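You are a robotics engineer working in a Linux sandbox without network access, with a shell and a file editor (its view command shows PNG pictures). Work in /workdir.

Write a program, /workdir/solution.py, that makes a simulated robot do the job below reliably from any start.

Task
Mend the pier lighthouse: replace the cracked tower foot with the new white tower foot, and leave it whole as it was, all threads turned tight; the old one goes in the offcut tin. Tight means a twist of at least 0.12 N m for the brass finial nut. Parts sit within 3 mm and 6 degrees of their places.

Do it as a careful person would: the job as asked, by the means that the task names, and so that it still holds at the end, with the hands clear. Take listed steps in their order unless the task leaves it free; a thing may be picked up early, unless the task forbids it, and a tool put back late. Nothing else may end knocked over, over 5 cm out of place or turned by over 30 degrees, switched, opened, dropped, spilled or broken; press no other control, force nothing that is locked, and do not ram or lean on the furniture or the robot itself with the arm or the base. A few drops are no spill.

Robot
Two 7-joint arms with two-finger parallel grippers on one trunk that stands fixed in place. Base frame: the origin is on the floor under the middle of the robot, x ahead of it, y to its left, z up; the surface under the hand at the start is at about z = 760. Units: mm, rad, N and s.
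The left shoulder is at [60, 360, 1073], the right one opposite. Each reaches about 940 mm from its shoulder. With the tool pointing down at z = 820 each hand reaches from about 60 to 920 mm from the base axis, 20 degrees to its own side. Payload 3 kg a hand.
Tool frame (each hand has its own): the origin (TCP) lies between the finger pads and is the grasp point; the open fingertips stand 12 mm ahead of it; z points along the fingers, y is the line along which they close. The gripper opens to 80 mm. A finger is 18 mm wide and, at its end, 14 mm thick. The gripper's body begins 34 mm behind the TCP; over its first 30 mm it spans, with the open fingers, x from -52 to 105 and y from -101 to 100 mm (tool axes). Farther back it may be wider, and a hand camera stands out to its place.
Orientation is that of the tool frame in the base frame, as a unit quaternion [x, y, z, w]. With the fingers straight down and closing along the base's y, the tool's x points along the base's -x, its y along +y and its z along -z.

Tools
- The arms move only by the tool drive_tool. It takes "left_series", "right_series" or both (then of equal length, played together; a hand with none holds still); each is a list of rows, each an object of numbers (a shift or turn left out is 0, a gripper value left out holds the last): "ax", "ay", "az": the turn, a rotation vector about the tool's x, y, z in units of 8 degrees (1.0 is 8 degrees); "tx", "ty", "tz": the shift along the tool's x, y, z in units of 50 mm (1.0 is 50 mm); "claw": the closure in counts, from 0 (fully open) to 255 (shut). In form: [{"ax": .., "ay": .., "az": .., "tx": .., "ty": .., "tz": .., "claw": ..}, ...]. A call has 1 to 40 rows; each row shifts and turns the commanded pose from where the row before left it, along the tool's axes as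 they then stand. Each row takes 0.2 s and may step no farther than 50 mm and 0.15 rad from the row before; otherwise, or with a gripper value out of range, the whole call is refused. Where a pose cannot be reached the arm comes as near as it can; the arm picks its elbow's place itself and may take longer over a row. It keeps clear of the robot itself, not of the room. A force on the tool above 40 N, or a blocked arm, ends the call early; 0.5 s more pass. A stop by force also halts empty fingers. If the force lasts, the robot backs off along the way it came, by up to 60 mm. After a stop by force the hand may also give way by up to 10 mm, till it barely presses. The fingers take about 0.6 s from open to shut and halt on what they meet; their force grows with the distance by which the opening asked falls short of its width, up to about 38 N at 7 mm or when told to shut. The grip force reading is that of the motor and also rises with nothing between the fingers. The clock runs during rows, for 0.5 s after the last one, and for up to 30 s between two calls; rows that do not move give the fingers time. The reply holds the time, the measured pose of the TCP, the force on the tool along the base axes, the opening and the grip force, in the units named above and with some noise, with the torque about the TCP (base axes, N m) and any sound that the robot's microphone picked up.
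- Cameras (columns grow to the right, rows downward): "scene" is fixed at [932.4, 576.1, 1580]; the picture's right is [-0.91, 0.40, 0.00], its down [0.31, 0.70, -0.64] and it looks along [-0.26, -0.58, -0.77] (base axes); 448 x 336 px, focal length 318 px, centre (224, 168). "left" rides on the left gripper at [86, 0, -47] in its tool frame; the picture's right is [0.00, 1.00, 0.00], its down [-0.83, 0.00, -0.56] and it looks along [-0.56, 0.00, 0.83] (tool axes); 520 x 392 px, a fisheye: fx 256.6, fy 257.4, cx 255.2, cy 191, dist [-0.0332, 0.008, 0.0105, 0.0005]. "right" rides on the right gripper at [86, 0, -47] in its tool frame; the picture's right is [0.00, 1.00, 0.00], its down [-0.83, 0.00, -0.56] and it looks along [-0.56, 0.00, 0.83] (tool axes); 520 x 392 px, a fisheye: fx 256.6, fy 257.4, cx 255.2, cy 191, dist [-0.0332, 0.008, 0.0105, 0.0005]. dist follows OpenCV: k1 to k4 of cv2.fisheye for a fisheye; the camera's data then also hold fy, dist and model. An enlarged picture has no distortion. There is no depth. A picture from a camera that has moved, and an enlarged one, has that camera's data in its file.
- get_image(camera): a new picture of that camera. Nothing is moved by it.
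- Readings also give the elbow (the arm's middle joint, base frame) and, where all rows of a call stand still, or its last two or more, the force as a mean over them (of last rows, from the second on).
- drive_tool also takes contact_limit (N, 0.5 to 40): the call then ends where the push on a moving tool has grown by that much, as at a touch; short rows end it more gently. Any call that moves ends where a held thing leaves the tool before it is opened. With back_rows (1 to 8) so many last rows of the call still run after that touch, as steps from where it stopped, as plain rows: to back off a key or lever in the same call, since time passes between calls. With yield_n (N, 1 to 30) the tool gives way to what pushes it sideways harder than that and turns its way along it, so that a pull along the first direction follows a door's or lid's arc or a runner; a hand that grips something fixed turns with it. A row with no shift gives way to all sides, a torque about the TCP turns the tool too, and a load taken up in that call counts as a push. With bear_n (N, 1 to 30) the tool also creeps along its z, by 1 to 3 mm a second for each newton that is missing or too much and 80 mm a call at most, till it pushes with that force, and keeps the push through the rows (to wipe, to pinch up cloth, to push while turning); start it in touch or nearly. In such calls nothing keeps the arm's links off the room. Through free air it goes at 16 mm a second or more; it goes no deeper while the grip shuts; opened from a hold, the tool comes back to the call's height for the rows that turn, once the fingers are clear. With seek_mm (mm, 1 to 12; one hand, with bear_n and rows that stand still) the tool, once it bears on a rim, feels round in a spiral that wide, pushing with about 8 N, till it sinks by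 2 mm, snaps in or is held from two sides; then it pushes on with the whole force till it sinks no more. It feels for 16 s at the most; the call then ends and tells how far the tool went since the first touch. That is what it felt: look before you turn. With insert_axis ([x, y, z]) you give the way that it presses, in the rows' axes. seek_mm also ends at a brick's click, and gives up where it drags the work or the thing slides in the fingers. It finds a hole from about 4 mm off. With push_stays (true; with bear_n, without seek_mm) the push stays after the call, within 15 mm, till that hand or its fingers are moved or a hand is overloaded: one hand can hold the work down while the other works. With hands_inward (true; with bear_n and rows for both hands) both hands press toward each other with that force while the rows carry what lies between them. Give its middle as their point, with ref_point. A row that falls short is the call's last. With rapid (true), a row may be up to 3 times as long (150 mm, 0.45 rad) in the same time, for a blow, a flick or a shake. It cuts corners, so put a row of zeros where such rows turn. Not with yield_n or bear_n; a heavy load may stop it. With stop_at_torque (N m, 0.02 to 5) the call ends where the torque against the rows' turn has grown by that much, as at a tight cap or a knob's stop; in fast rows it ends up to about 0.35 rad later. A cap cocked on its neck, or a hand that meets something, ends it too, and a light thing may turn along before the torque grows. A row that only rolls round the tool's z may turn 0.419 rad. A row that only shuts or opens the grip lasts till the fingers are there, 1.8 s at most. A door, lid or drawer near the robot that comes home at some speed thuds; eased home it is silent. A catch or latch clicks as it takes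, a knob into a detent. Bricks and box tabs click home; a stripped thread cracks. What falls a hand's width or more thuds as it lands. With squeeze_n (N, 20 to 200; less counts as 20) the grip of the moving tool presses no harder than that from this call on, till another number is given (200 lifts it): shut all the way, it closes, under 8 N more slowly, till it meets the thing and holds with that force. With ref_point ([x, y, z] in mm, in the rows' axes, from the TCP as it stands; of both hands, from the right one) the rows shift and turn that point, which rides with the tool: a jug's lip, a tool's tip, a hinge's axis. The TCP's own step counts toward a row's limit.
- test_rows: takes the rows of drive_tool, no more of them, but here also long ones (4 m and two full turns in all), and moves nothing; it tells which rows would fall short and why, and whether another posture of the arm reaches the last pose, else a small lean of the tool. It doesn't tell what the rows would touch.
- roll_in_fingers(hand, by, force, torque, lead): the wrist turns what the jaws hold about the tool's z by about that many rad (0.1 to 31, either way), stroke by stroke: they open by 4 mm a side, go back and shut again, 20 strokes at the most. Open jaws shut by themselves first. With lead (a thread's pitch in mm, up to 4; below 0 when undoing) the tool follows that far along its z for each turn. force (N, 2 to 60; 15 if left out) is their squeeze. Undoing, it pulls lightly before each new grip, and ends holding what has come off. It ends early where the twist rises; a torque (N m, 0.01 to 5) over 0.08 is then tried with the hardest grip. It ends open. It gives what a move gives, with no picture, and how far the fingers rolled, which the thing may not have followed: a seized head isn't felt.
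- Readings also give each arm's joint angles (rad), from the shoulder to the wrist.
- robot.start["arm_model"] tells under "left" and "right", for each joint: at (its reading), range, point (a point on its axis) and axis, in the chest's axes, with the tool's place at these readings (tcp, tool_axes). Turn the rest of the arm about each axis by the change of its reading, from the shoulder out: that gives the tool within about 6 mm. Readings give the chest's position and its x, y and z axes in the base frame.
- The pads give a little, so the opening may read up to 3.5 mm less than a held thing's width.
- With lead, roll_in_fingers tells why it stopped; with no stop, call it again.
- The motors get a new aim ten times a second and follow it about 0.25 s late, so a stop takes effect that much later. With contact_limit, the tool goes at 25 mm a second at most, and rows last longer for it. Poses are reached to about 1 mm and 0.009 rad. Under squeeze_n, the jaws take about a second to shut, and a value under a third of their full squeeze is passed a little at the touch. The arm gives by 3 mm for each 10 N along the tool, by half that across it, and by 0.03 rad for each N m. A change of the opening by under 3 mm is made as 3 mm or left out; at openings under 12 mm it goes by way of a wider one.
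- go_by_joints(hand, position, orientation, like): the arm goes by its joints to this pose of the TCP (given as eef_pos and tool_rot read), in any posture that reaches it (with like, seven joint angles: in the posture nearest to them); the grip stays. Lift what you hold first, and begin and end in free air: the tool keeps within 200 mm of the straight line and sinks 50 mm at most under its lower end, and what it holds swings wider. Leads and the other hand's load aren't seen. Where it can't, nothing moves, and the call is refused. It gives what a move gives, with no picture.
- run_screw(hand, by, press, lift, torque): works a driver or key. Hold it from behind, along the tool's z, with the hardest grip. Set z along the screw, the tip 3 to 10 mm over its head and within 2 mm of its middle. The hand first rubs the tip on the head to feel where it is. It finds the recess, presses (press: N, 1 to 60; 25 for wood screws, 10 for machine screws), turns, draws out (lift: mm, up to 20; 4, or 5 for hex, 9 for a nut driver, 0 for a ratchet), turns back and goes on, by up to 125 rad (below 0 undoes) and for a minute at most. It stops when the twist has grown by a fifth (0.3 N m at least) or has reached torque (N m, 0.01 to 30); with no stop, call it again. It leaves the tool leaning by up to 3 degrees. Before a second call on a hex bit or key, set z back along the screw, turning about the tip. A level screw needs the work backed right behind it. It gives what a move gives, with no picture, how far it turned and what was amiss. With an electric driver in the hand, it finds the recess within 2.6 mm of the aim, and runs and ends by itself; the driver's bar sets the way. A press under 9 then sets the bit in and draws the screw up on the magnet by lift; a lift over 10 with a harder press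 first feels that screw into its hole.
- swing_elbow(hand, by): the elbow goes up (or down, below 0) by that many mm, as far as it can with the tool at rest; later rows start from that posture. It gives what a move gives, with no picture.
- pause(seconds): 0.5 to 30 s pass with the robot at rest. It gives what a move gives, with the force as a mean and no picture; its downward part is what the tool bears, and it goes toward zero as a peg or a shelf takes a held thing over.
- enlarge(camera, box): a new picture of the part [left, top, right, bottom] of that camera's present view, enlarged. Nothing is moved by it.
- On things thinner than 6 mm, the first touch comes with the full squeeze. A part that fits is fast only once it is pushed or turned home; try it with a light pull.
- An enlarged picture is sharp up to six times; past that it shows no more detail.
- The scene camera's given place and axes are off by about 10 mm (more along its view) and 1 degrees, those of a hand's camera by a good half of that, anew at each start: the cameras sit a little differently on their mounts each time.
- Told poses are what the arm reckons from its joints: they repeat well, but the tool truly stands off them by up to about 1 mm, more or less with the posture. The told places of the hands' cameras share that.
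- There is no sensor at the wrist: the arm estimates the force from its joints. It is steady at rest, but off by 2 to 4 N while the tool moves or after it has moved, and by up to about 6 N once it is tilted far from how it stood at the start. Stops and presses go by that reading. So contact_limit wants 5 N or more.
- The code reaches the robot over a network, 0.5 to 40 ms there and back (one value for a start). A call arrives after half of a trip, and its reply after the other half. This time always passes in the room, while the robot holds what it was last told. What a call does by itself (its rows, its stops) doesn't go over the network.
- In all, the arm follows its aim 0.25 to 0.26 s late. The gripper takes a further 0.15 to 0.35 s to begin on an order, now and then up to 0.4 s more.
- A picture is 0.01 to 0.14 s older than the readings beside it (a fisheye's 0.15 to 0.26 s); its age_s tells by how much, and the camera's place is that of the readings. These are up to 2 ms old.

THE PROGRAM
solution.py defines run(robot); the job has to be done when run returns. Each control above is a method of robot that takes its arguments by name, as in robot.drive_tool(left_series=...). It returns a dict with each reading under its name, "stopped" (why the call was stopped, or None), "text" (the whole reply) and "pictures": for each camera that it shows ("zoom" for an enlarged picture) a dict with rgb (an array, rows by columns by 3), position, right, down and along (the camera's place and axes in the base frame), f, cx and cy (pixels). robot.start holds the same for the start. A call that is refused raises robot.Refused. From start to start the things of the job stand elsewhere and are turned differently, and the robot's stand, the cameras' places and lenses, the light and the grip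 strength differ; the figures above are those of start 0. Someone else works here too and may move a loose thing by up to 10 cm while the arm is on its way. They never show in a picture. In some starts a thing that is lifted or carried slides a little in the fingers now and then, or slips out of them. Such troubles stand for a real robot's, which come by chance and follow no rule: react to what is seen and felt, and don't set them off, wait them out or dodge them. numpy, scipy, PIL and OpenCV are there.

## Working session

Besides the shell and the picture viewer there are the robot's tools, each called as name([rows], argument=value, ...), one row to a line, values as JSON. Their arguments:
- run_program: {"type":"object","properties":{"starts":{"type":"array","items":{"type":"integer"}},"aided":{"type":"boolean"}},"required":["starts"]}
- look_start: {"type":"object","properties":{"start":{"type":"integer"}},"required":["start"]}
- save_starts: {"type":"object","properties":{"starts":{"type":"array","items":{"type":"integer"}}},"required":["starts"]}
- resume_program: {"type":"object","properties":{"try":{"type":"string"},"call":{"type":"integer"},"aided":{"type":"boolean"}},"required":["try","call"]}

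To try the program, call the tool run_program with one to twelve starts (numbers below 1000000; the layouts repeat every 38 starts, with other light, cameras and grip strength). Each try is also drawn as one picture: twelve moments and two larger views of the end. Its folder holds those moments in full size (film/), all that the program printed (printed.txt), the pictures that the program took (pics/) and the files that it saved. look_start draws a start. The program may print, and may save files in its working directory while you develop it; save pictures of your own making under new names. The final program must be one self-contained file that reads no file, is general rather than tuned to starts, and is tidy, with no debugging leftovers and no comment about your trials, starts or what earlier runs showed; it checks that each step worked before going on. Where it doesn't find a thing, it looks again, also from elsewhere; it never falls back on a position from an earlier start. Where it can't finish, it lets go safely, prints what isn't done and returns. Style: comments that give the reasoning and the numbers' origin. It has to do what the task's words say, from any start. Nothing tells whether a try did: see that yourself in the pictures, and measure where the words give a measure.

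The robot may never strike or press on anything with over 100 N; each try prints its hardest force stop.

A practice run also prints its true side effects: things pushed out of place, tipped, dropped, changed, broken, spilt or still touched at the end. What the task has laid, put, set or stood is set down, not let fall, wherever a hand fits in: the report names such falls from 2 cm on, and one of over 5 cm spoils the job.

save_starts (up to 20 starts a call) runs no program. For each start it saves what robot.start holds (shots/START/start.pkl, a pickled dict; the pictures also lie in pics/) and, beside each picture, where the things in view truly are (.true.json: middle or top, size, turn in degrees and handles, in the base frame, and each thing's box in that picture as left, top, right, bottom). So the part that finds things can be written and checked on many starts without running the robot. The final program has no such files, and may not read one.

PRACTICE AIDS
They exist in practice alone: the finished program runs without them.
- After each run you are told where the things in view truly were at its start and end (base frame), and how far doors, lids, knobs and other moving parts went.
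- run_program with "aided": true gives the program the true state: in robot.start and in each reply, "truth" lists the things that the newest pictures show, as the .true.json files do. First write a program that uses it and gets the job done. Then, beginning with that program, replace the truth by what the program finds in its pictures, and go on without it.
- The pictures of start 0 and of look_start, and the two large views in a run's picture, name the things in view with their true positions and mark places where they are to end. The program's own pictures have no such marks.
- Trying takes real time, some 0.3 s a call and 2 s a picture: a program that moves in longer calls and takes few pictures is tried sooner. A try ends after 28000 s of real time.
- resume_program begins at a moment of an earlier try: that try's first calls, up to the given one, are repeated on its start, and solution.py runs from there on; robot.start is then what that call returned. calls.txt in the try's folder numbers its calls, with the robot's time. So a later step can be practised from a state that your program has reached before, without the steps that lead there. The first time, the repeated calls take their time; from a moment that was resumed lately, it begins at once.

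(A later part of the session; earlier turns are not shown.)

```bash
cd /workdir && cat src/a_base.py src/b_vision.py
```

```text
"""Mend the pier lighthouse.

The lighthouse is a stack of turned parts on a rod, held by a finial nut. One hand
unscrews the nut, stands the parts on free table, puts the cracked foot in the tin,
threads the new foot and the parts back on and turns the nut tight. Every place comes
from fitting the things' outlines to pictures from the hand's camera.
Lengths are in mm, angles in rad.
"""
from dataclasses import dataclass

import cv2
import numpy as np
from scipy.spatial.transform import Rotation

TABLE = 760.0
UP = np.array([0.0, 0.0, 1.0])
TURN = 2 * np.pi
CLEAR = TABLE + 210      # a TCP this high carries any part over the finial (156 tall)
LEAN = np.radians(43)    # so leant, the rod passes between the palm and the camera
CAMERA = np.array([86.0, 0.0, -47.0])   # in the tool frame, as given
GIVE = 0.3               # mm that the arm yields for each newton along the tool
STILL = [{"tx": 0.0}]


class Trouble(Exception):
    """A step didn't work out."""


def rotation(vector):
    return cv2.Rodrigues(np.asarray(vector, float))[0]


def rotation_vector(matrix):
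    return Rotation.from_matrix(matrix).as_rotvec()


def facing(yaw, lean=0.0):
    """Fingers down, with the hand's body leaning off toward the direction yaw."""
    return rotation(yaw * UP) @ rotation([0, lean, 0]) @ np.diag([-1.0, 1.0, -1.0])


def yaw_of(rot):
    return np.arctan2(-rot[0, 1], rot[1, 1])


def wrap(angle, period=TURN):
    return (angle + period / 2) % period - period / 2


def at(xy, z):
    return np.array([xy[0], xy[1], z], float)


def norm(vectors):
    return np.linalg.norm(vectors, axis=-1)


def ramp(x, zero, one):
    return np.clip((x - zero) / (one - zero), 0, 1)


def blur(image, sigma):
    return cv2.GaussianBlur(np.asarray(image, np.float32), (0, 0), sigma)


# --------------------------------------------------------------------------- the parts

@dataclass(frozen=True)
class Part:
    """A turned part; sizes were measured on enlarged pictures."""
    name: str
    outline: tuple      # corners (radius, height) from its underside up
    seat: float         # its underside in the lighthouse, over the table
    grip: float         # the TCP over its underside: the pads touch no other part
    width: float        # what the opening reads when it is held
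    repeat: float       # it looks the same after this turn
    lean: float = LEAN

    @property
    def height(self):
        return self.outline[-1][1]

    @property
    def radius(self):
        return max(radius for radius, _ in self.outline)


FOOT_OUTLINE = ((22, 0), (22, 8), (21, 9), (18.5, 36))
OLD_FOOT = Part("cracked foot", FOOT_OUTLINE, 22, 30, 40.5, TURN / 6)
NEW_FOOT = Part("new foot", FOOT_OUTLINE, 22, 30, 40.5, TURN / 6)
TOWER_TOP = Part("red tower top", ((18.5, 0), (16, 30)), 58, 24, 33.5, TURN / 24)
GALLERY = Part("gallery", ((23, 0), (23, 9)), 88, 15.5, 45, TURN / 16)
LANTERN = Part("lantern", ((13, 0), (13, 8), (13, 24)), 97, 23, 25, TURN / 8)
ROOF = Part("roof", ((17, 0), (17, 8), (8, 15)), 121, 15.5, 33, TURN / 24)
NUT = Part("finial nut", ((10, 0), (10, 11), (3, 15), (1.3, 20)), 136, 13.5, 19, TURN / 20, 0.0)


# ------------------------------------------------------------------------ the pictures

class View:
    """A picture with its camera. A hand's camera sits a few mm off its given place:
    mount holds that shift and its turn (in 1/100 rad), both in the tool's axes."""

    def __init__(self, picture, arm=None):
        self.lens, self.arm = picture, arm
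        self.rgb = picture["rgb"].astype(np.float32)
        self.told_axes = Rotation.from_matrix(
            np.transpose([picture[axis] for axis in ("right", "down", "along")])).as_matrix()
        if arm:
            self.pos, self.rot, self.gap = arm.pos, arm.rot, arm.gap

    def camera(self):
        eye = np.array(self.lens["position"], float)
        if not self.arm:
            return eye, self.told_axes
        mount = self.arm.mount
        return eye + self.rot @ mount[:3], rotation(self.rot @ mount[3:] / 100) @ self.told_axes

    def project(self, points):
        (eye, axes), lens = self.camera(), self.lens
        x, y, z = np.moveaxis((points - eye) @ axes, -1, 0)
        if lens.get("model") == "fisheye":
            across = np.hypot(x, y) + 1e-9
            angle = np.arctan2(across, z)
            scale = angle * np.polyval([*lens["dist"][::-1], 1], angle ** 2) / across
        else:
            scale = 1 / np.maximum(z, 1)
        return np.stack([lens["cx"] + lens["f"] * x * scale,
                         lens["cy"] + lens.get("fy", lens["f"]) * y * scale], -1)

    def shows(self, points):
        """Which points lie in the frame and aren't behind the camera's own fingers or palm."""
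        pixels = self.project(points)
        shown = ((pixels > 3) & (pixels < np.array(self.rgb.shape[1::-1]) - 4)).all(-1)
        if self.arm:
            eye, way = (self.camera()[0] - self.pos) @ self.rot, (points - self.camera()[0]) @ self.rot
            inner, outer = self.gap / 2 - 2, self.gap / 2 + 30
            for box in (((-12, inner, -40), (12, outer, 14)), ((-12, -outer, -40), (12, -inner, 14)),
                        ((-26, -105, -100), (26, 105, -31))):
                crossings = (np.array(box) - eye) / (way[..., None, :] + 1e-9)
                shown &= crossings.min(-2).max(-1).clip(0) > crossings.max(-2).min(-1).clip(None, 1)
        return shown

    def colours(self, points):
        return sample(self.rgb, self.project(points))


def sample(image, pixels):
    """The image at a table of pixel places."""
    return cv2.remap(image, np.clip(pixels, -9, 999).astype(np.float32), None, cv2.INTER_LINEAR,
                     borderMode=cv2.BORDER_REPLICATE)


CELL = 2.0
PLAN = np.stack(np.meshgrid(np.arange(200, 1100, CELL), np.arange(-900, 900, CELL), indexing="ij"), -1)


def plan_view(view, height):
    """The picture redrawn from above for one height over the table, and where it is valid."""
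    points = np.dstack([PLAN, np.full(PLAN.shape[:2], TABLE + height)])
    return view.colours(points), view.shows(points)


def on_plan(layer, xy):
    cells = np.clip(((xy - PLAN[0, 0]) / CELL).round().astype(int), 0, np.array(layer.shape) - 1)
    return layer[cells[..., 0], cells[..., 1]]


def bare_table(view):
    """Where a picture shows bare table, its one big smooth patch, and how well it sees there."""
    rgb, shown = plan_view(view, 0)
    level = np.log(rgb + 15)
    rough = blur(np.abs(blur(level, 1) - blur(level, 4)).max(2), 2) > 0.028
    _, labels, stats, _ = cv2.connectedComponentsWithStats(rough.astype(np.uint8))
    rough &= stats[labels, cv2.CC_STAT_AREA] > 70       # smaller marks are the wood's own
    smooth = cv2.morphologyEx((shown & ~rough).astype(np.uint8), cv2.MORPH_OPEN, np.ones((5, 5)))
    _, labels = cv2.connectedComponents(smooth, connectivity=4)
    light = np.bincount(labels.ravel(), (rgb.mean(2) * smooth).ravel())
    eye = view.camera()[0]
    detail = view.lens["f"] * (eye[2] - TABLE) / (norm(PLAN - eye[:2]) ** 2 + (eye[2] - TABLE) ** 2)
    return labels == light.argmax(), shown * detail ** 2


TIN_HEIGHT = 28


def tin_rim(tin):
    """Points all round the tin's rim: 130 by 90 with corners of radius 12."""
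    points = []
    for quarter, (length, width) in enumerate([(65, 45), (45, 65)] * 2):
        side = [(length, y, 0) for y in np.arange(12 - width, width - 12, 2.5)]
        side += [(length - 12 + 12 * np.cos(a), width - 12 + 12 * np.sin(a), 0) for a in np.arange(8) * TURN / 32]
        points.append(side @ rotation((tin[2] + quarter * TURN / 4) * UP).T)
    return np.vstack(points) + at(tin, TABLE + TIN_HEIGHT)
```

```bash
cd /workdir && cat src/c_arm.py src/d_plan.py
```

```text
# ---------------------------------------------------------------------------- the arms

def hand_balls(pos, rot, opening):
    """Balls (x, y, z, radius) that cover the fingers, the palm, the box on its back,
    the camera and the hand's neck; sizes as given and as the other hand's camera sees them."""
    balls = [(0, side * (opening / 2 + out), z, 10) for side in (-1, 1) for out, z in ((5, 4), (12, -20))]
    balls += [(x, y, z, 12) for x in (-12, 12) for y in range(-90, 91, 18) for z in (-45, -85)]
    balls += [(-44, y, z, 10) for y in (-8, 8) for z in (-53, -76)]
    balls += [(95, 0, -66, 24), (0, 0, -135, 65), (0, 0, -190, 50), (0, 0, -240, 50)]
    balls = np.array(balls, float)
    return np.c_[pos + balls[:, :3] @ rot.T, balls[:, 3]]


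class Arm:
    """One arm with its gripper and its camera."""

    def __init__(self, robot, name):
        self.robot, self.name = robot, name
        self.mount = np.zeros(6)    # how the camera truly sits, see View
        self.read(robot.start)
        model, chest = robot.start["arm_model"][name], np.array(robot.start["chest position"])
        self.home = np.array(model["at"])
        self.low, self.high = np.array(model["range"]).T
        self.pivots, self.axes = np.array(model["point"]) + chest, np.array(model["axis"])
        self.home_pos, self.home_rot = np.array(model["tcp"]) + chest, np.array(model["tool_axes"]).T
        self.shoulder = self.pivots[1]

    def read(self, reply):
        self.pos = np.array(reply[self.name + "_eef_pos"])
        self.rot = Rotation.from_quat(reply[self.name + "_tool_rot"]).as_matrix()
        self.joints = np.array(reply[self.name + "_joint angles"])
        self.gap = reply[self.name + "_finger_gap"]

    def chain(self, joints):
        """The tool's pose and each joint's point and axis at these joint angles."""
        rot, shift, pivots, axes = np.eye(3), np.zeros(3), [], []
        for pivot, axis, angle in zip(self.pivots, self.axes, joints - self.home):
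            pivots.append(rot @ pivot + shift)
            axes.append(rot @ axis)
            step = rotation(axis * angle)
            shift, rot = shift + rot @ (pivot - step @ pivot), rot @ step
        return rot @ self.home_pos + shift, rot @ self.home_rot, np.array(pivots), np.array(axes)

    def posture(self, pos, rot):
        """Joint angles for a pose, elbow up, and their room to the limits (< 0: out of reach)."""
        middle, half = (self.low + self.high) / 2, (self.high - self.low) / 2
        best = self.joints, -1.0
        for roll in (-1.7, 1.7):
            joints = np.r_[self.home[:6], middle[6] + roll]
            for count in range(50):
                here, turned, pivots, axes = self.chain(joints)
                miss = np.r_[(pos - here) / 300, cv2.Rodrigues(rot @ turned.T)[0].ravel()]
                slope = np.vstack([np.cross(axes, here - pivots).T / 300, axes.T])
                inverse = slope.T @ np.linalg.inv(slope @ slope.T + 1e-3 * np.eye(6))
                wish = np.zeros(7)
                if count < 40:      # the last rounds only close the miss
                    wish = -0.5 * ((joints - middle) / half) ** 5
                    wish[:3] += np.cross(axes[:3], pivots[3] - pivots[:3])[:, 2] / 1000
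                step = inverse @ (miss - slope @ wish) + wish
                joints = np.clip(joints + step / max(1, 2 * np.abs(step).max()), self.low, self.high)
            # The elbow (joint 4) is straight at 0.47, well before its own limit.
            room = min((half - np.abs(joints - middle)).min(), abs(joints[3] - 0.47) + 0.05)
            if norm(miss) < 0.004 and room > best[1]:
                best = joints, room
        return best

    def wrist_balls(self, joints):
        """Balls (x, y, z, radius) that cover the wrist and the forearm, which bulges to one side."""
        _, _, pivots, axes = self.chain(joints)
        wrist, side = pivots[5], -axes[5]
        back = axes[4] * np.sign(axes[4] @ (pivots[3] - wrist))
        return np.array([[*(wrist + aside * side + behind * back), 52]
                         for aside, behind in ((0, 0), (40, 0), (80, 0), (70, 60), (55, 120), (0, 200))])

    def rows(self, poses, step=45.0, long_way=False, pace=0.14):
        """Rows from the present pose through the given ones, in straight lines."""
        rows, pos, rot = [], self.pos, self.rot
        for goal, goal_rot in poses:
            yaw = wrap(yaw_of(goal_rot) - yaw_of(rot))
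            if long_way and abs(yaw) > 0.2:
                yaw -= TURN * np.sign(yaw)
            swing = rotation_vector(rotation(-yaw * UP) @ goal_rot @ rot.T)
            count = int(max(norm(goal - pos) / step, np.hypot(yaw, norm(swing)) / pace)) + 1
            stride, first = (goal - pos) / count, rot
            for share in np.arange(1, count + 1) / count:
                turned = rotation(share * yaw * UP) @ rotation(share * swing) @ first
                values = np.r_[rot.T @ stride / 50, np.degrees(rotation_vector(rot.T @ turned)) / 8]
                rows.append(dict(zip(("tx", "ty", "tz", "ax", "ay", "az"), values.tolist())))
                rot = turned
            pos = goal
        return rows

    def drive(self, rows, **options):
        """Play rows; False if they were cut short by a touch or by the arm's reach."""
        for first in range(0, len(rows), 40):
            reply = self.robot.drive_tool(**{self.name + "_series": rows[first:first + 40]}, **options)
            self.read(reply)
            if reply["stopped"] or "out of reach" in reply["text"]:
                return False
        return True

    def move(self, pos, rot=None, step=45.0):
        if not self.drive(self.rows([(pos, self.rot if rot is None else rot)], step)):
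            raise Trouble("the %s arm was stopped on its way" % self.name)

    def rise(self, height):
        if self.pos[2] < height - 2:
            self.move(at(self.pos, height), step=20.0)

    def travel(self, pos, rot, lowest=None):
        """Go to a pose over the top of things, in a posture that also reaches down to lowest."""
        height = max(CLEAR, pos[2])
        self.rise(CLEAR)
        over, under = (at(pos, height), rot), (at(pos, pos[2] if lowest is None else lowest), rot)
        for long_way in (False, True):
            if self.reaches([over, under], long_way):
                if self.drive(self.rows([over, (pos, rot)], long_way=long_way)):
                    return
                break
        # A joint move may sag by 50 mm, so it is made that much higher.
        self.rise(CLEAR + 50)
        try:
            self.read(self.robot.go_by_joints(
                hand=self.name, position=at(pos, max(height, CLEAR + 50)).tolist(),
                orientation=Rotation.from_matrix(rot).as_quat().tolist(),
                like=self.posture(*under)[0].tolist()))
        except self.robot.Refused as refusal:
            raise Trouble("the %s arm finds no way there" % self.name) from refusal
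        self.move(pos, rot)

    def reaches(self, poses, long_way):
        rows = self.rows(poses, 120.0, long_way, pace=0.3)
        return "every row is in reach" in self.robot.test_rows(**{self.name + "_series": rows})["text"]

    def feel_down(self, pos, rot, step=2.0):
        """Sink to pos or onto what is in the way; returns by how much it stays above pos."""
        for _ in range(4):
            before = self.pos[2]
            path = [(at(pos, max(before - 1, pos[2])), rot), (pos, rot)]
            # The force reading wanders, so a touch counts once it is felt twice at one height.
            if self.drive(self.rows(path, step), contact_limit=5) or before - self.pos[2] < 1:
                break
        return self.pos[2] - pos[2]

    def open(self, width):
        self.drive([{"claw": int(255 * (1 - min(width, 80) / 80))}])

    def shut(self):
        self.drive([{"claw": 255}])

    def roll(self, angle, advance=0.0, pace=0.41):
        """Rows that roll about the fingers' axis (clockwise from above) and advance along it."""
        count = int(abs(angle) / pace) + 1
        return [{"az": float(np.degrees(angle) / 8 / count), "tz": float(advance / 50 / count)}] * count

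    @property
    def rolled(self):
        """How far the last joint stands clockwise from the middle of its range."""
        return (self.joints[6] - (self.low[6] + self.high[6]) / 2) * np.sign(self.axes[6] @ self.home_rot[:, 2])

    def rest(self):
        """Up and out to its own side, where the other arm has room."""
        self.travel(at(self.shoulder * [1, 1.2, 1] + [340, 0, 0], TABLE + 340), facing(0))

    def look(self):
        """A wide picture. It lags by a quarter second, so the arm first stands still."""
        self.drive(STILL)
        return View(self.robot.get_image(camera=self.name)["pictures"][self.name], self)

    def look_at(self, points):
        """An enlarged picture that takes in these points."""
        self.drive(STILL)
        lens = dict(self.robot.start["pictures"][self.name], position=self.pos + self.rot @ CAMERA)
        turned = self.rot @ Rotation.from_quat(self.robot.start[self.name + "_tool_rot"]).as_matrix().T
        for axis in ("right", "down", "along"):
            lens[axis] = turned @ lens[axis]
        pixels, size = View(lens, self).project(np.array(points)), np.array(lens["rgb"].shape[1::-1])
        half = np.clip(np.ptp(pixels, axis=0).max() / 2, 44, size[1] / 2 - 1)     # sharp up to six times
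        middle = np.clip((pixels.min(0) + pixels.max(0)) / 2, half, size - half)
        box = [int(side) for side in np.r_[middle - half, middle + half]]
        return View(self.robot.enlarge(camera=self.name, box=box)["pictures"]["zoom"], self)


# ----------------------------------------------------------------------------- the job

YAWS = np.arange(24) * TURN / 24


class Bench:
    """What is known to be on the table, and where a hand has room among it."""

    def __init__(self):
        self.axis, self.heading = None, None    # the rod's place and the pier's direction
        self.stack = [OLD_FOOT, TOWER_TOP, GALLERY, LANTERN, ROOF, NUT]
        self.places = {}                        # of the parts that stand on the table
        self.tin = None                         # x, y, direction
        self.bare_votes = self.all_votes = 0.0
        self.free = None                        # distance to the nearest thing; < 0 within things

    def note(self, view):
        bare, weight = bare_table(view)
        self.bare_votes, self.all_votes = self.bare_votes + bare * weight, self.all_votes + weight
        bare = (self.bare_votes > 0.6 * self.all_votes + 0.01).astype(np.uint8)
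        outside, inside = (cv2.distanceTransform(mask, cv2.DIST_L2, 5) for mask in (bare, 1 - bare))
        self.free = CELL * (outside - inside)

    def posts(self, but):
        """The known things as upright cylinders (x, y, radius, height)."""
        along = np.array([np.cos(self.heading), np.sin(self.heading)])
        posts = [(*self.axis, 24, 156)] + [(*(self.axis + step * along), 14, 24) for step in (-55, -35, 35, 55)]
        posts += [(*xy, part.radius, max(part.height, 16)) for part, xy in self.places.items() if part is not but]
        if self.tin is not None:
            posts += [(x, y, 2, TIN_HEIGHT) for x, y, _ in tin_rim(self.tin)[::4]]
        return np.array(posts)

    def crowding(self, balls, part, pos):
        """A cost for coming within 15 mm of known things, and a milder one for the others,
        which are taken to be the taller the wider they are."""
        posts, underside = self.posts(part), balls[:, 2] - balls[:, 3] - TABLE
        if norm(pos[:2] - self.axis) < 10:      # working on the tower itself
            posts = posts[1:]
        beside = np.maximum(norm(balls[:, None, :2] - posts[:, :2]) - posts[:, 2], 0)
        above = np.maximum(balls[:, 2:3] - TABLE - posts[:, 3], 0)
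        room = (np.hypot(beside, above) - balls[:, 3:]).min()
        unknown = (beside.min(1) > 45) & (norm(balls[:, :2] - pos[:2]) > 45)
        guessed = np.clip(10 - 2 * on_plan(self.free, balls[:, :2]), 0, 110) * unknown
        return 20 * ramp(room, 15, -8) ** 2 + 3 * ramp(guessed - underside, 0, 40).max()

    def stance(self, arm, part, options, liked):
        """The best of the options (cost, TCP, yaw) for holding a part, turning little from liked."""
        ranked, best = [], (np.inf, None, None)
        for cost, pos, yaw in options:
            balls = hand_balls(pos, facing(yaw, part.lean), part.width + 14)
            ranked.append((cost + self.crowding(balls, part, pos) + 0.3 * abs(wrap(yaw - liked)), pos, yaw))
        for cost, pos, yaw in sorted(ranked, key=lambda option: option[0]):
            if cost > best[0] - 0.2:
                break
            joints, room = arm.posture(pos, facing(yaw, part.lean))
            if room > 0:
                room = min(room, arm.posture(at(pos, CLEAR), facing(yaw, part.lean))[1])
            cost += 4 * ramp(room, 0.6, 0) ** 2 + self.crowding(arm.wrist_balls(joints), part, pos)
            if room > 0 and cost < best[0]:
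                best = cost, pos, yaw
        return best

    def free_spots(self, arms, near):
        """The best few (cost, place) to stand a part: on bare table, apart, and in easy reach."""
        spots = PLAN[::10, ::10].reshape(-1, 2)
        cost = 20 * ramp(on_plan(self.free, spots), 50, 10) ** 2 + norm(spots - near) / 250
        for xy, apart in [(self.axis, 130)] + [(xy, 120 if part is NEW_FOOT else 70)
                                               for part, xy in self.places.items()]:
            cost += 20 * ramp(norm(spots - xy), apart, apart - 25) ** 2
        for arm in arms:
            cost += 10 * ramp(np.abs(norm(spots - arm.shoulder[:2]) - 550), 200, 350) ** 2
        return [(cost[index], spots[index]) for index in np.argsort(cost)[:20]]
```

```bash
cd /workdir && cat dev/aided_job.py
```

```text
import pickle, time, traceback
np.set_printoptions(precision=2, suppress=True, linewidth=200)
STROKE = 5.1
PITCH = 0.8
TIP = TABLE + 145
NAMES = {OLD_FOOT: 'cracked tower foot', NEW_FOOT: 'white tower foot', TOWER_TOP: 'red tower top', GALLERY: 'black gallery', LANTERN: 'yellow lantern', ROOF: 'green roof', NUT: 'brass finial nut'}
class Spy:
    def __init__(s, robot):
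        s.r = robot; s.start = robot.start; s.Refused = robot.Refused; s.log = []; s.truth = {}; s.tag = 'start'; s.last = robot.start; s.note('start', {}, robot.start)
    def note(s, name, k, rep):
        if 'left_eef_pos' in rep: s.last = rep
        for t in rep.get('truth') or []: s.truth[t['name'] + ('' if 'centre' in t else '_top')] = t
        s.log.append((s.tag, {a: b for a, b in rep.items() if a != 'truth'}, {a: b for a, b in s.last.items() if a not in ('pictures', 'text', 'truth', 'arm_model')}, dict(s.truth), name, {a: (len(b) if 'series' in a else b) for a, b in k.items()}))
        odd = {a: b for a, b in rep.items() if not a.startswith(('left_', 'right_', 'chest', 'every row', 'stopped', 'taken')) and a not in ('text', 'truth', 'pictures', 'arm_model', 'time') and 'allow' not in a and 'of its own' not in a}
        if odd or name == 'go_by_joints' or (rep.get('stopped') and 'contact_limit' not in k): print('  !', len(s.log) - 1, name, odd, rep.get('stopped'))
        return rep
    def __getattr__(s, name):
        return lambda **k: s.note(name, k, getattr(s.r, name)(**k))
def box(xy, z0, z1, r): return [at(xy, z) + [a, b, 0] for z in (z0, z1) for a, b in ((r, 0), (-r, 0), (0, r), (0, -r), (.7*r, .7*r), (-.7*r, .7*r), (.7*r, -.7*r), (-.7*r, -.7*r))]
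class Job:
    def __init__(s, r):
        s.r = r; s.arm = Arm(r, 'right'); s.other = Arm(r, 'left'); s.b = Bench(); s.yaws = {}
    def say(s, *a):
        p = s.r.truth['model pier']; print('%3d %5.1f' % (len(s.r.log) - 1, s.r.last['time']), *a, '| pier', p['centre'][:2], p['yaw'])
    def xy(s, part): return np.array(s.r.truth[NAMES[part]]['centre'][:2])
    def tower(s, tag, z0=0, z1=160, r=40):
        s.r.tag = tag; s.arm.look_at(box(s.b.axis, TABLE + z0, TABLE + z1, r)); p = s.r.truth['model pier']
        if norm(p['centre'][:2] - s.b.axis) > 3: s.say('PIER MOVED')
        s.b.axis, s.b.heading = np.array(p['centre'][:2]), np.radians(p['yaw'])
    def vantage(s, arm, xy, tag):
        d = xy - [90, 0] - arm.shoulder[:2]; p = arm.shoulder[:2] + d * np.clip(norm(d), 380, 700) / norm(d)
        arm.travel(at(p, TABLE + 270), facing(0)); s.r.tag = tag; s.b.note(arm.look())
    def park(s, arm, part, arms=None, near=None):
        b = s.b
        c, pos, yaw = b.stance(arm, part, [(c, at(p, TABLE + part.grip), y) for c, p in b.free_spots(arms or [arm], b.axis if near is None else near) for y in YAWS], yaw_of(arm.rot))
        s.set_down(arm, part, pos, yaw); b.places[part] = pos[:2]; s.yaws[part] = yaw; s.say('parked', part.name, pos, np.degrees(yaw), c, s.xy(part))
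    def set_down(s, arm, part, pos, yaw):
        rot = facing(yaw, part.lean); arm.travel(pos + 10 * UP, rot, pos[2])
        left = arm.feel_down(pos - 5 * UP, rot); print('   left', left - 5); arm.open(part.width + 10); arm.rise(pos[2] + 45)
    def pick(s, arm, part):
        b = s.b
        for _ in range(3):
            b.places[part] = s.xy(part)
            c, pos, yaw = b.stance(arm, part, [(0, at(b.places[part], TABLE + part.grip), y) for y in YAWS], s.yaws.get(part, yaw_of(arm.rot)))
            rot = facing(yaw, part.lean); arm.open(70); arm.travel(pos + 45 * UP, rot, pos[2])
            s.r.tag = 'table ' + part.name; arm.look_at(box(pos, TABLE, TABLE + part.height, 42))
            if norm(s.xy(part) - pos[:2]) > 3: s.say('MOVED', part.name, s.xy(part)); s.r.tag = 'moved'; arm.look(); continue
            arm.open(part.width + 14); arm.move(pos + 25 * UP, rot); left = arm.feel_down(pos, rot, 5)
            arm.shut(); s.say('pick', part.name, pos, np.degrees(yaw), c, left, arm.gap, s.xy(part))
            if abs(arm.gap - part.width) < 2.5: break
            arm.open(60); arm.rise(pos[2] + 45)
        del b.places[part]
    def stroke(s, angle, z, tag):
        arm = s.arm
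        arm.drive([{'claw': 135}] + arm.roll(-np.sign(angle) * STROKE / 2 - arm.rolled))
        s.tower(tag, 0, 160, 22)
        arm.move(at(s.b.axis, z), facing(yaw_of(arm.rot))); e = arm.pos - at(s.b.axis, z)
        arm.shut()
        arm.drive([{'tz': 2.2 / 50}] + arm.roll(angle, PITCH * angle / TURN) + [{'tz': -2.2 / 50}])
        n = s.r.truth[NAMES[NUT]]; s.say(tag, e, arm.pos, arm.gap, n['foot_top_z'], 'rel', wrap(n['yaw'] - s.r.truth['model pier']['yaw'], 360))
    def rel(s): return s.r.truth[NAMES[NUT]]['yaw'] - s.r.truth['model pier']['yaw']
    def snug(s, tag):
        arm = s.arm; slips = 0
        for k in range(5):
            arm.drive([{'claw': 135}] + arm.roll(-STROKE / 2 - arm.rolled)); s.tower(tag + ' open', 0, 160, 22)
            arm.move(at(s.b.axis, 909.8), facing(yaw_of(arm.rot))); arm.shut(); arm.drive([{'tz': 1.5 / 50}])
            s.r.tag = tag; arm.look_at(box(arm.pos, 890, 912, 18)); out = []
            for i in range(10):
                r0 = s.rel(); arm.drive(arm.roll(0.471, 0.06, 0.25)); arm.look_at(box(arm.pos, 890, 912, 18))
                d = wrap(s.rel() - r0, 360); slips += d > -10; out.append((d, float(arm.pos[2])))
                if slips >= 2: break
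            s.say(tag, out, 'rel', wrap(s.rel(), 360), 'grip', s.r.last['right_grasp_force'])
            arm.drive([{'tz': -1.5 / 50}])
            if slips >= 2: break
    def thread(s, part, yaw):
        arm, b = s.arm, s.b; rot = facing(yaw, part.lean); u = np.array([np.cos(yaw), np.sin(yaw)])
        z = TIP + part.grip
        arm.travel(at(b.axis + (33 if part.lean else 0) * u, z + 10), rot, TABLE + part.seat + part.grip)
        s.r.tag = 'held ' + part.name
        arm.look_at(box(b.axis, TIP, TIP, 12) + box(arm.pos, arm.pos[2] - part.grip, arm.pos[2] - part.grip + part.height, part.radius + 5))
        t = s.r.truth[NAMES[part]]; off = np.array(t['centre'][:2]) - arm.pos[:2]
        s.say('held', part.name, off, t['foot_top_z'][0] + part.grip - arm.pos[2], t['tilt'], arm.gap)
        if arm.gap < 5: raise Trouble('dropped')
        off *= norm(off) > 1.3
        b.axis = np.array(s.r.truth['model pier']['centre'][:2])
        for d in ((0, 0), (1, 0), (-1, 0), (0, 1), (0, -1)):
            xy = b.axis - off + d
            arm.move(at(xy, z + 10), rot); arm.move(at(xy, z + 4), rot)
            left = arm.feel_down(at(xy, z - 8), rot); print('   enter', left, arm.pos)
            if left < 5.5: break
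        if part is NUT: return
        left = arm.feel_down(at(xy, TABLE + part.seat + part.grip - 4), rot, 5); s.say('seated', left - 4)
        arm.open(part.width + 16); arm.rise(935); s.tower('on ' + part.name, 0, 150, 30)
    def run(s):
        arm, b, T = s.arm, s.b, s.r.truth
        for c, p in s.r.start['pictures'].items(): b.note(View(p, {'left': s.other, 'right': arm}.get(c)))
        b.axis = np.array(T['model pier']['centre'][:2]); b.places[NEW_FOOT] = s.xy(NEW_FOOT)
        s.other.rest(); s.r.tag = 'rest'; b.note(s.other.look())
        b.tin = np.r_[T['offcut tin_top']['top'][:2], np.radians(-96)]
        tin_arm = s.other if b.tin[1] > 0 else arm
        s.vantage(tin_arm, b.tin[:2], 'wide tin'); s.r.tag = 'tin'; tin_arm.look_at(box(b.tin, TABLE, TABLE + 28, 105))
        if tin_arm is s.other: s.other.rest()
        s.vantage(arm, b.axis, 'wide tower'); s.tower('far', 0, 160, 80)
        s.r.tag = 'far foot'; arm.look_at(box(s.xy(NEW_FOOT), TABLE, TABLE + 36, 45))
        arm.travel(at(b.axis, TABLE + 185), facing(0))
        for w in (-2.35, -0.78, 0.78, 2.35):
            arm.drive(arm.roll(w - arm.rolled)); s.tower('calib', 0, 160, 40)
        arm.drive([{'claw': 135}]); arm.feel_down(at(b.axis, 910), arm.rot, 5)
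        s.snug('snug0')
        for i in range(9): s.stroke(-STROKE, 909.5 + min(i * 0.65, 5), 'undo%d' % i)
        arm.rise(arm.pos[2] + 7); s.tower('lifted', 0, 167, 22)
        s.park(arm, NUT)
        c, pos, yaw = b.stance(arm, OLD_FOOT, [(0, at(b.axis, 812), y) for y in YAWS], 0); rot = facing(yaw, LEAN); s.say('rod yaw', np.degrees(yaw), c)
        for part in (ROOF, LANTERN, GALLERY, TOWER_TOP, OLD_FOOT):
            arm.open(70); arm.travel(at(b.axis, 935), rot, 812); s.tower('top ' + part.name, 0, 150, 30)
            arm.open(part.width + 16); left = arm.feel_down(at(b.axis, TABLE + part.seat + part.grip), rot, 5); arm.shut(); gap = arm.gap
            arm.move(at(b.axis, TIP + part.grip + 8), rot, 15); s.say('off', part.name, left, gap, arm.gap)
            if part is not OLD_FOOT: s.park(arm, part)
        if tin_arm is not arm:
            s.park(arm, OLD_FOOT, [arm, s.other], np.array([700, 0])); arm.rest()
            s.other.travel(at(s.xy(OLD_FOOT), TABLE + 185), facing(0)); s.r.tag = 'calib left'
            for w in (-2.35, -0.78, 0.78, 2.35):
                s.other.drive(s.other.roll(w - s.other.rolled)); s.other.look_at(box(s.xy(OLD_FOOT), TABLE, TABLE + 36, 42))
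            s.pick(s.other, OLD_FOOT)
        for _ in range(3):
            b.tin[:2] = T['offcut tin_top']['top'][:2]
            c, pos, ty = b.stance(tin_arm, OLD_FOOT, [(0, at(b.tin, 791), y) for y in YAWS], yaw)
            tin_arm.travel(pos + [90 * np.cos(ty), 90 * np.sin(ty), 130], facing(ty, LEAN)); s.r.tag = 'tin held'; tin_arm.look_at(box(b.tin, TABLE, TABLE + 28, 95))
            if norm(b.tin[:2] - T['offcut tin_top']['top'][:2]) < 3: break
            s.say('TIN MOVED')
        s.set_down(tin_arm, OLD_FOOT, pos, ty); s.r.tag = 'in tin'; tin_arm.look_at(box(b.tin, TABLE, TABLE + 28, 80)); s.say('tin', c, np.degrees(ty), s.xy(OLD_FOOT))
        if tin_arm is not arm: tin_arm.rest()
        s.vantage(arm, b.places[LANTERN], 'wide parked')
        for part in (NEW_FOOT, TOWER_TOP, GALLERY, LANTERN, ROOF, NUT):
            s.pick(arm, part); s.thread(part, yaw if part.lean else yaw_of(arm.rot))
        arm.drive([{'tz': -1 / 50}])
        for i in range(7): s.stroke(STROKE, 914.5 - i * 0.65, 'do%d' % i)
        s.snug('snug1')
        arm.open(70); arm.rise(TABLE + 185); s.tower('end', 0, 160, 40); arm.rise(1050)
def run(robot):
    r = Spy(robot)
    try: Job(r).run()
    except Exception: print(traceback.format_exc()[-900:])
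    finally: pickle.dump(r.log, open('log.pkl', 'wb')); print('\n' * 2000)
```

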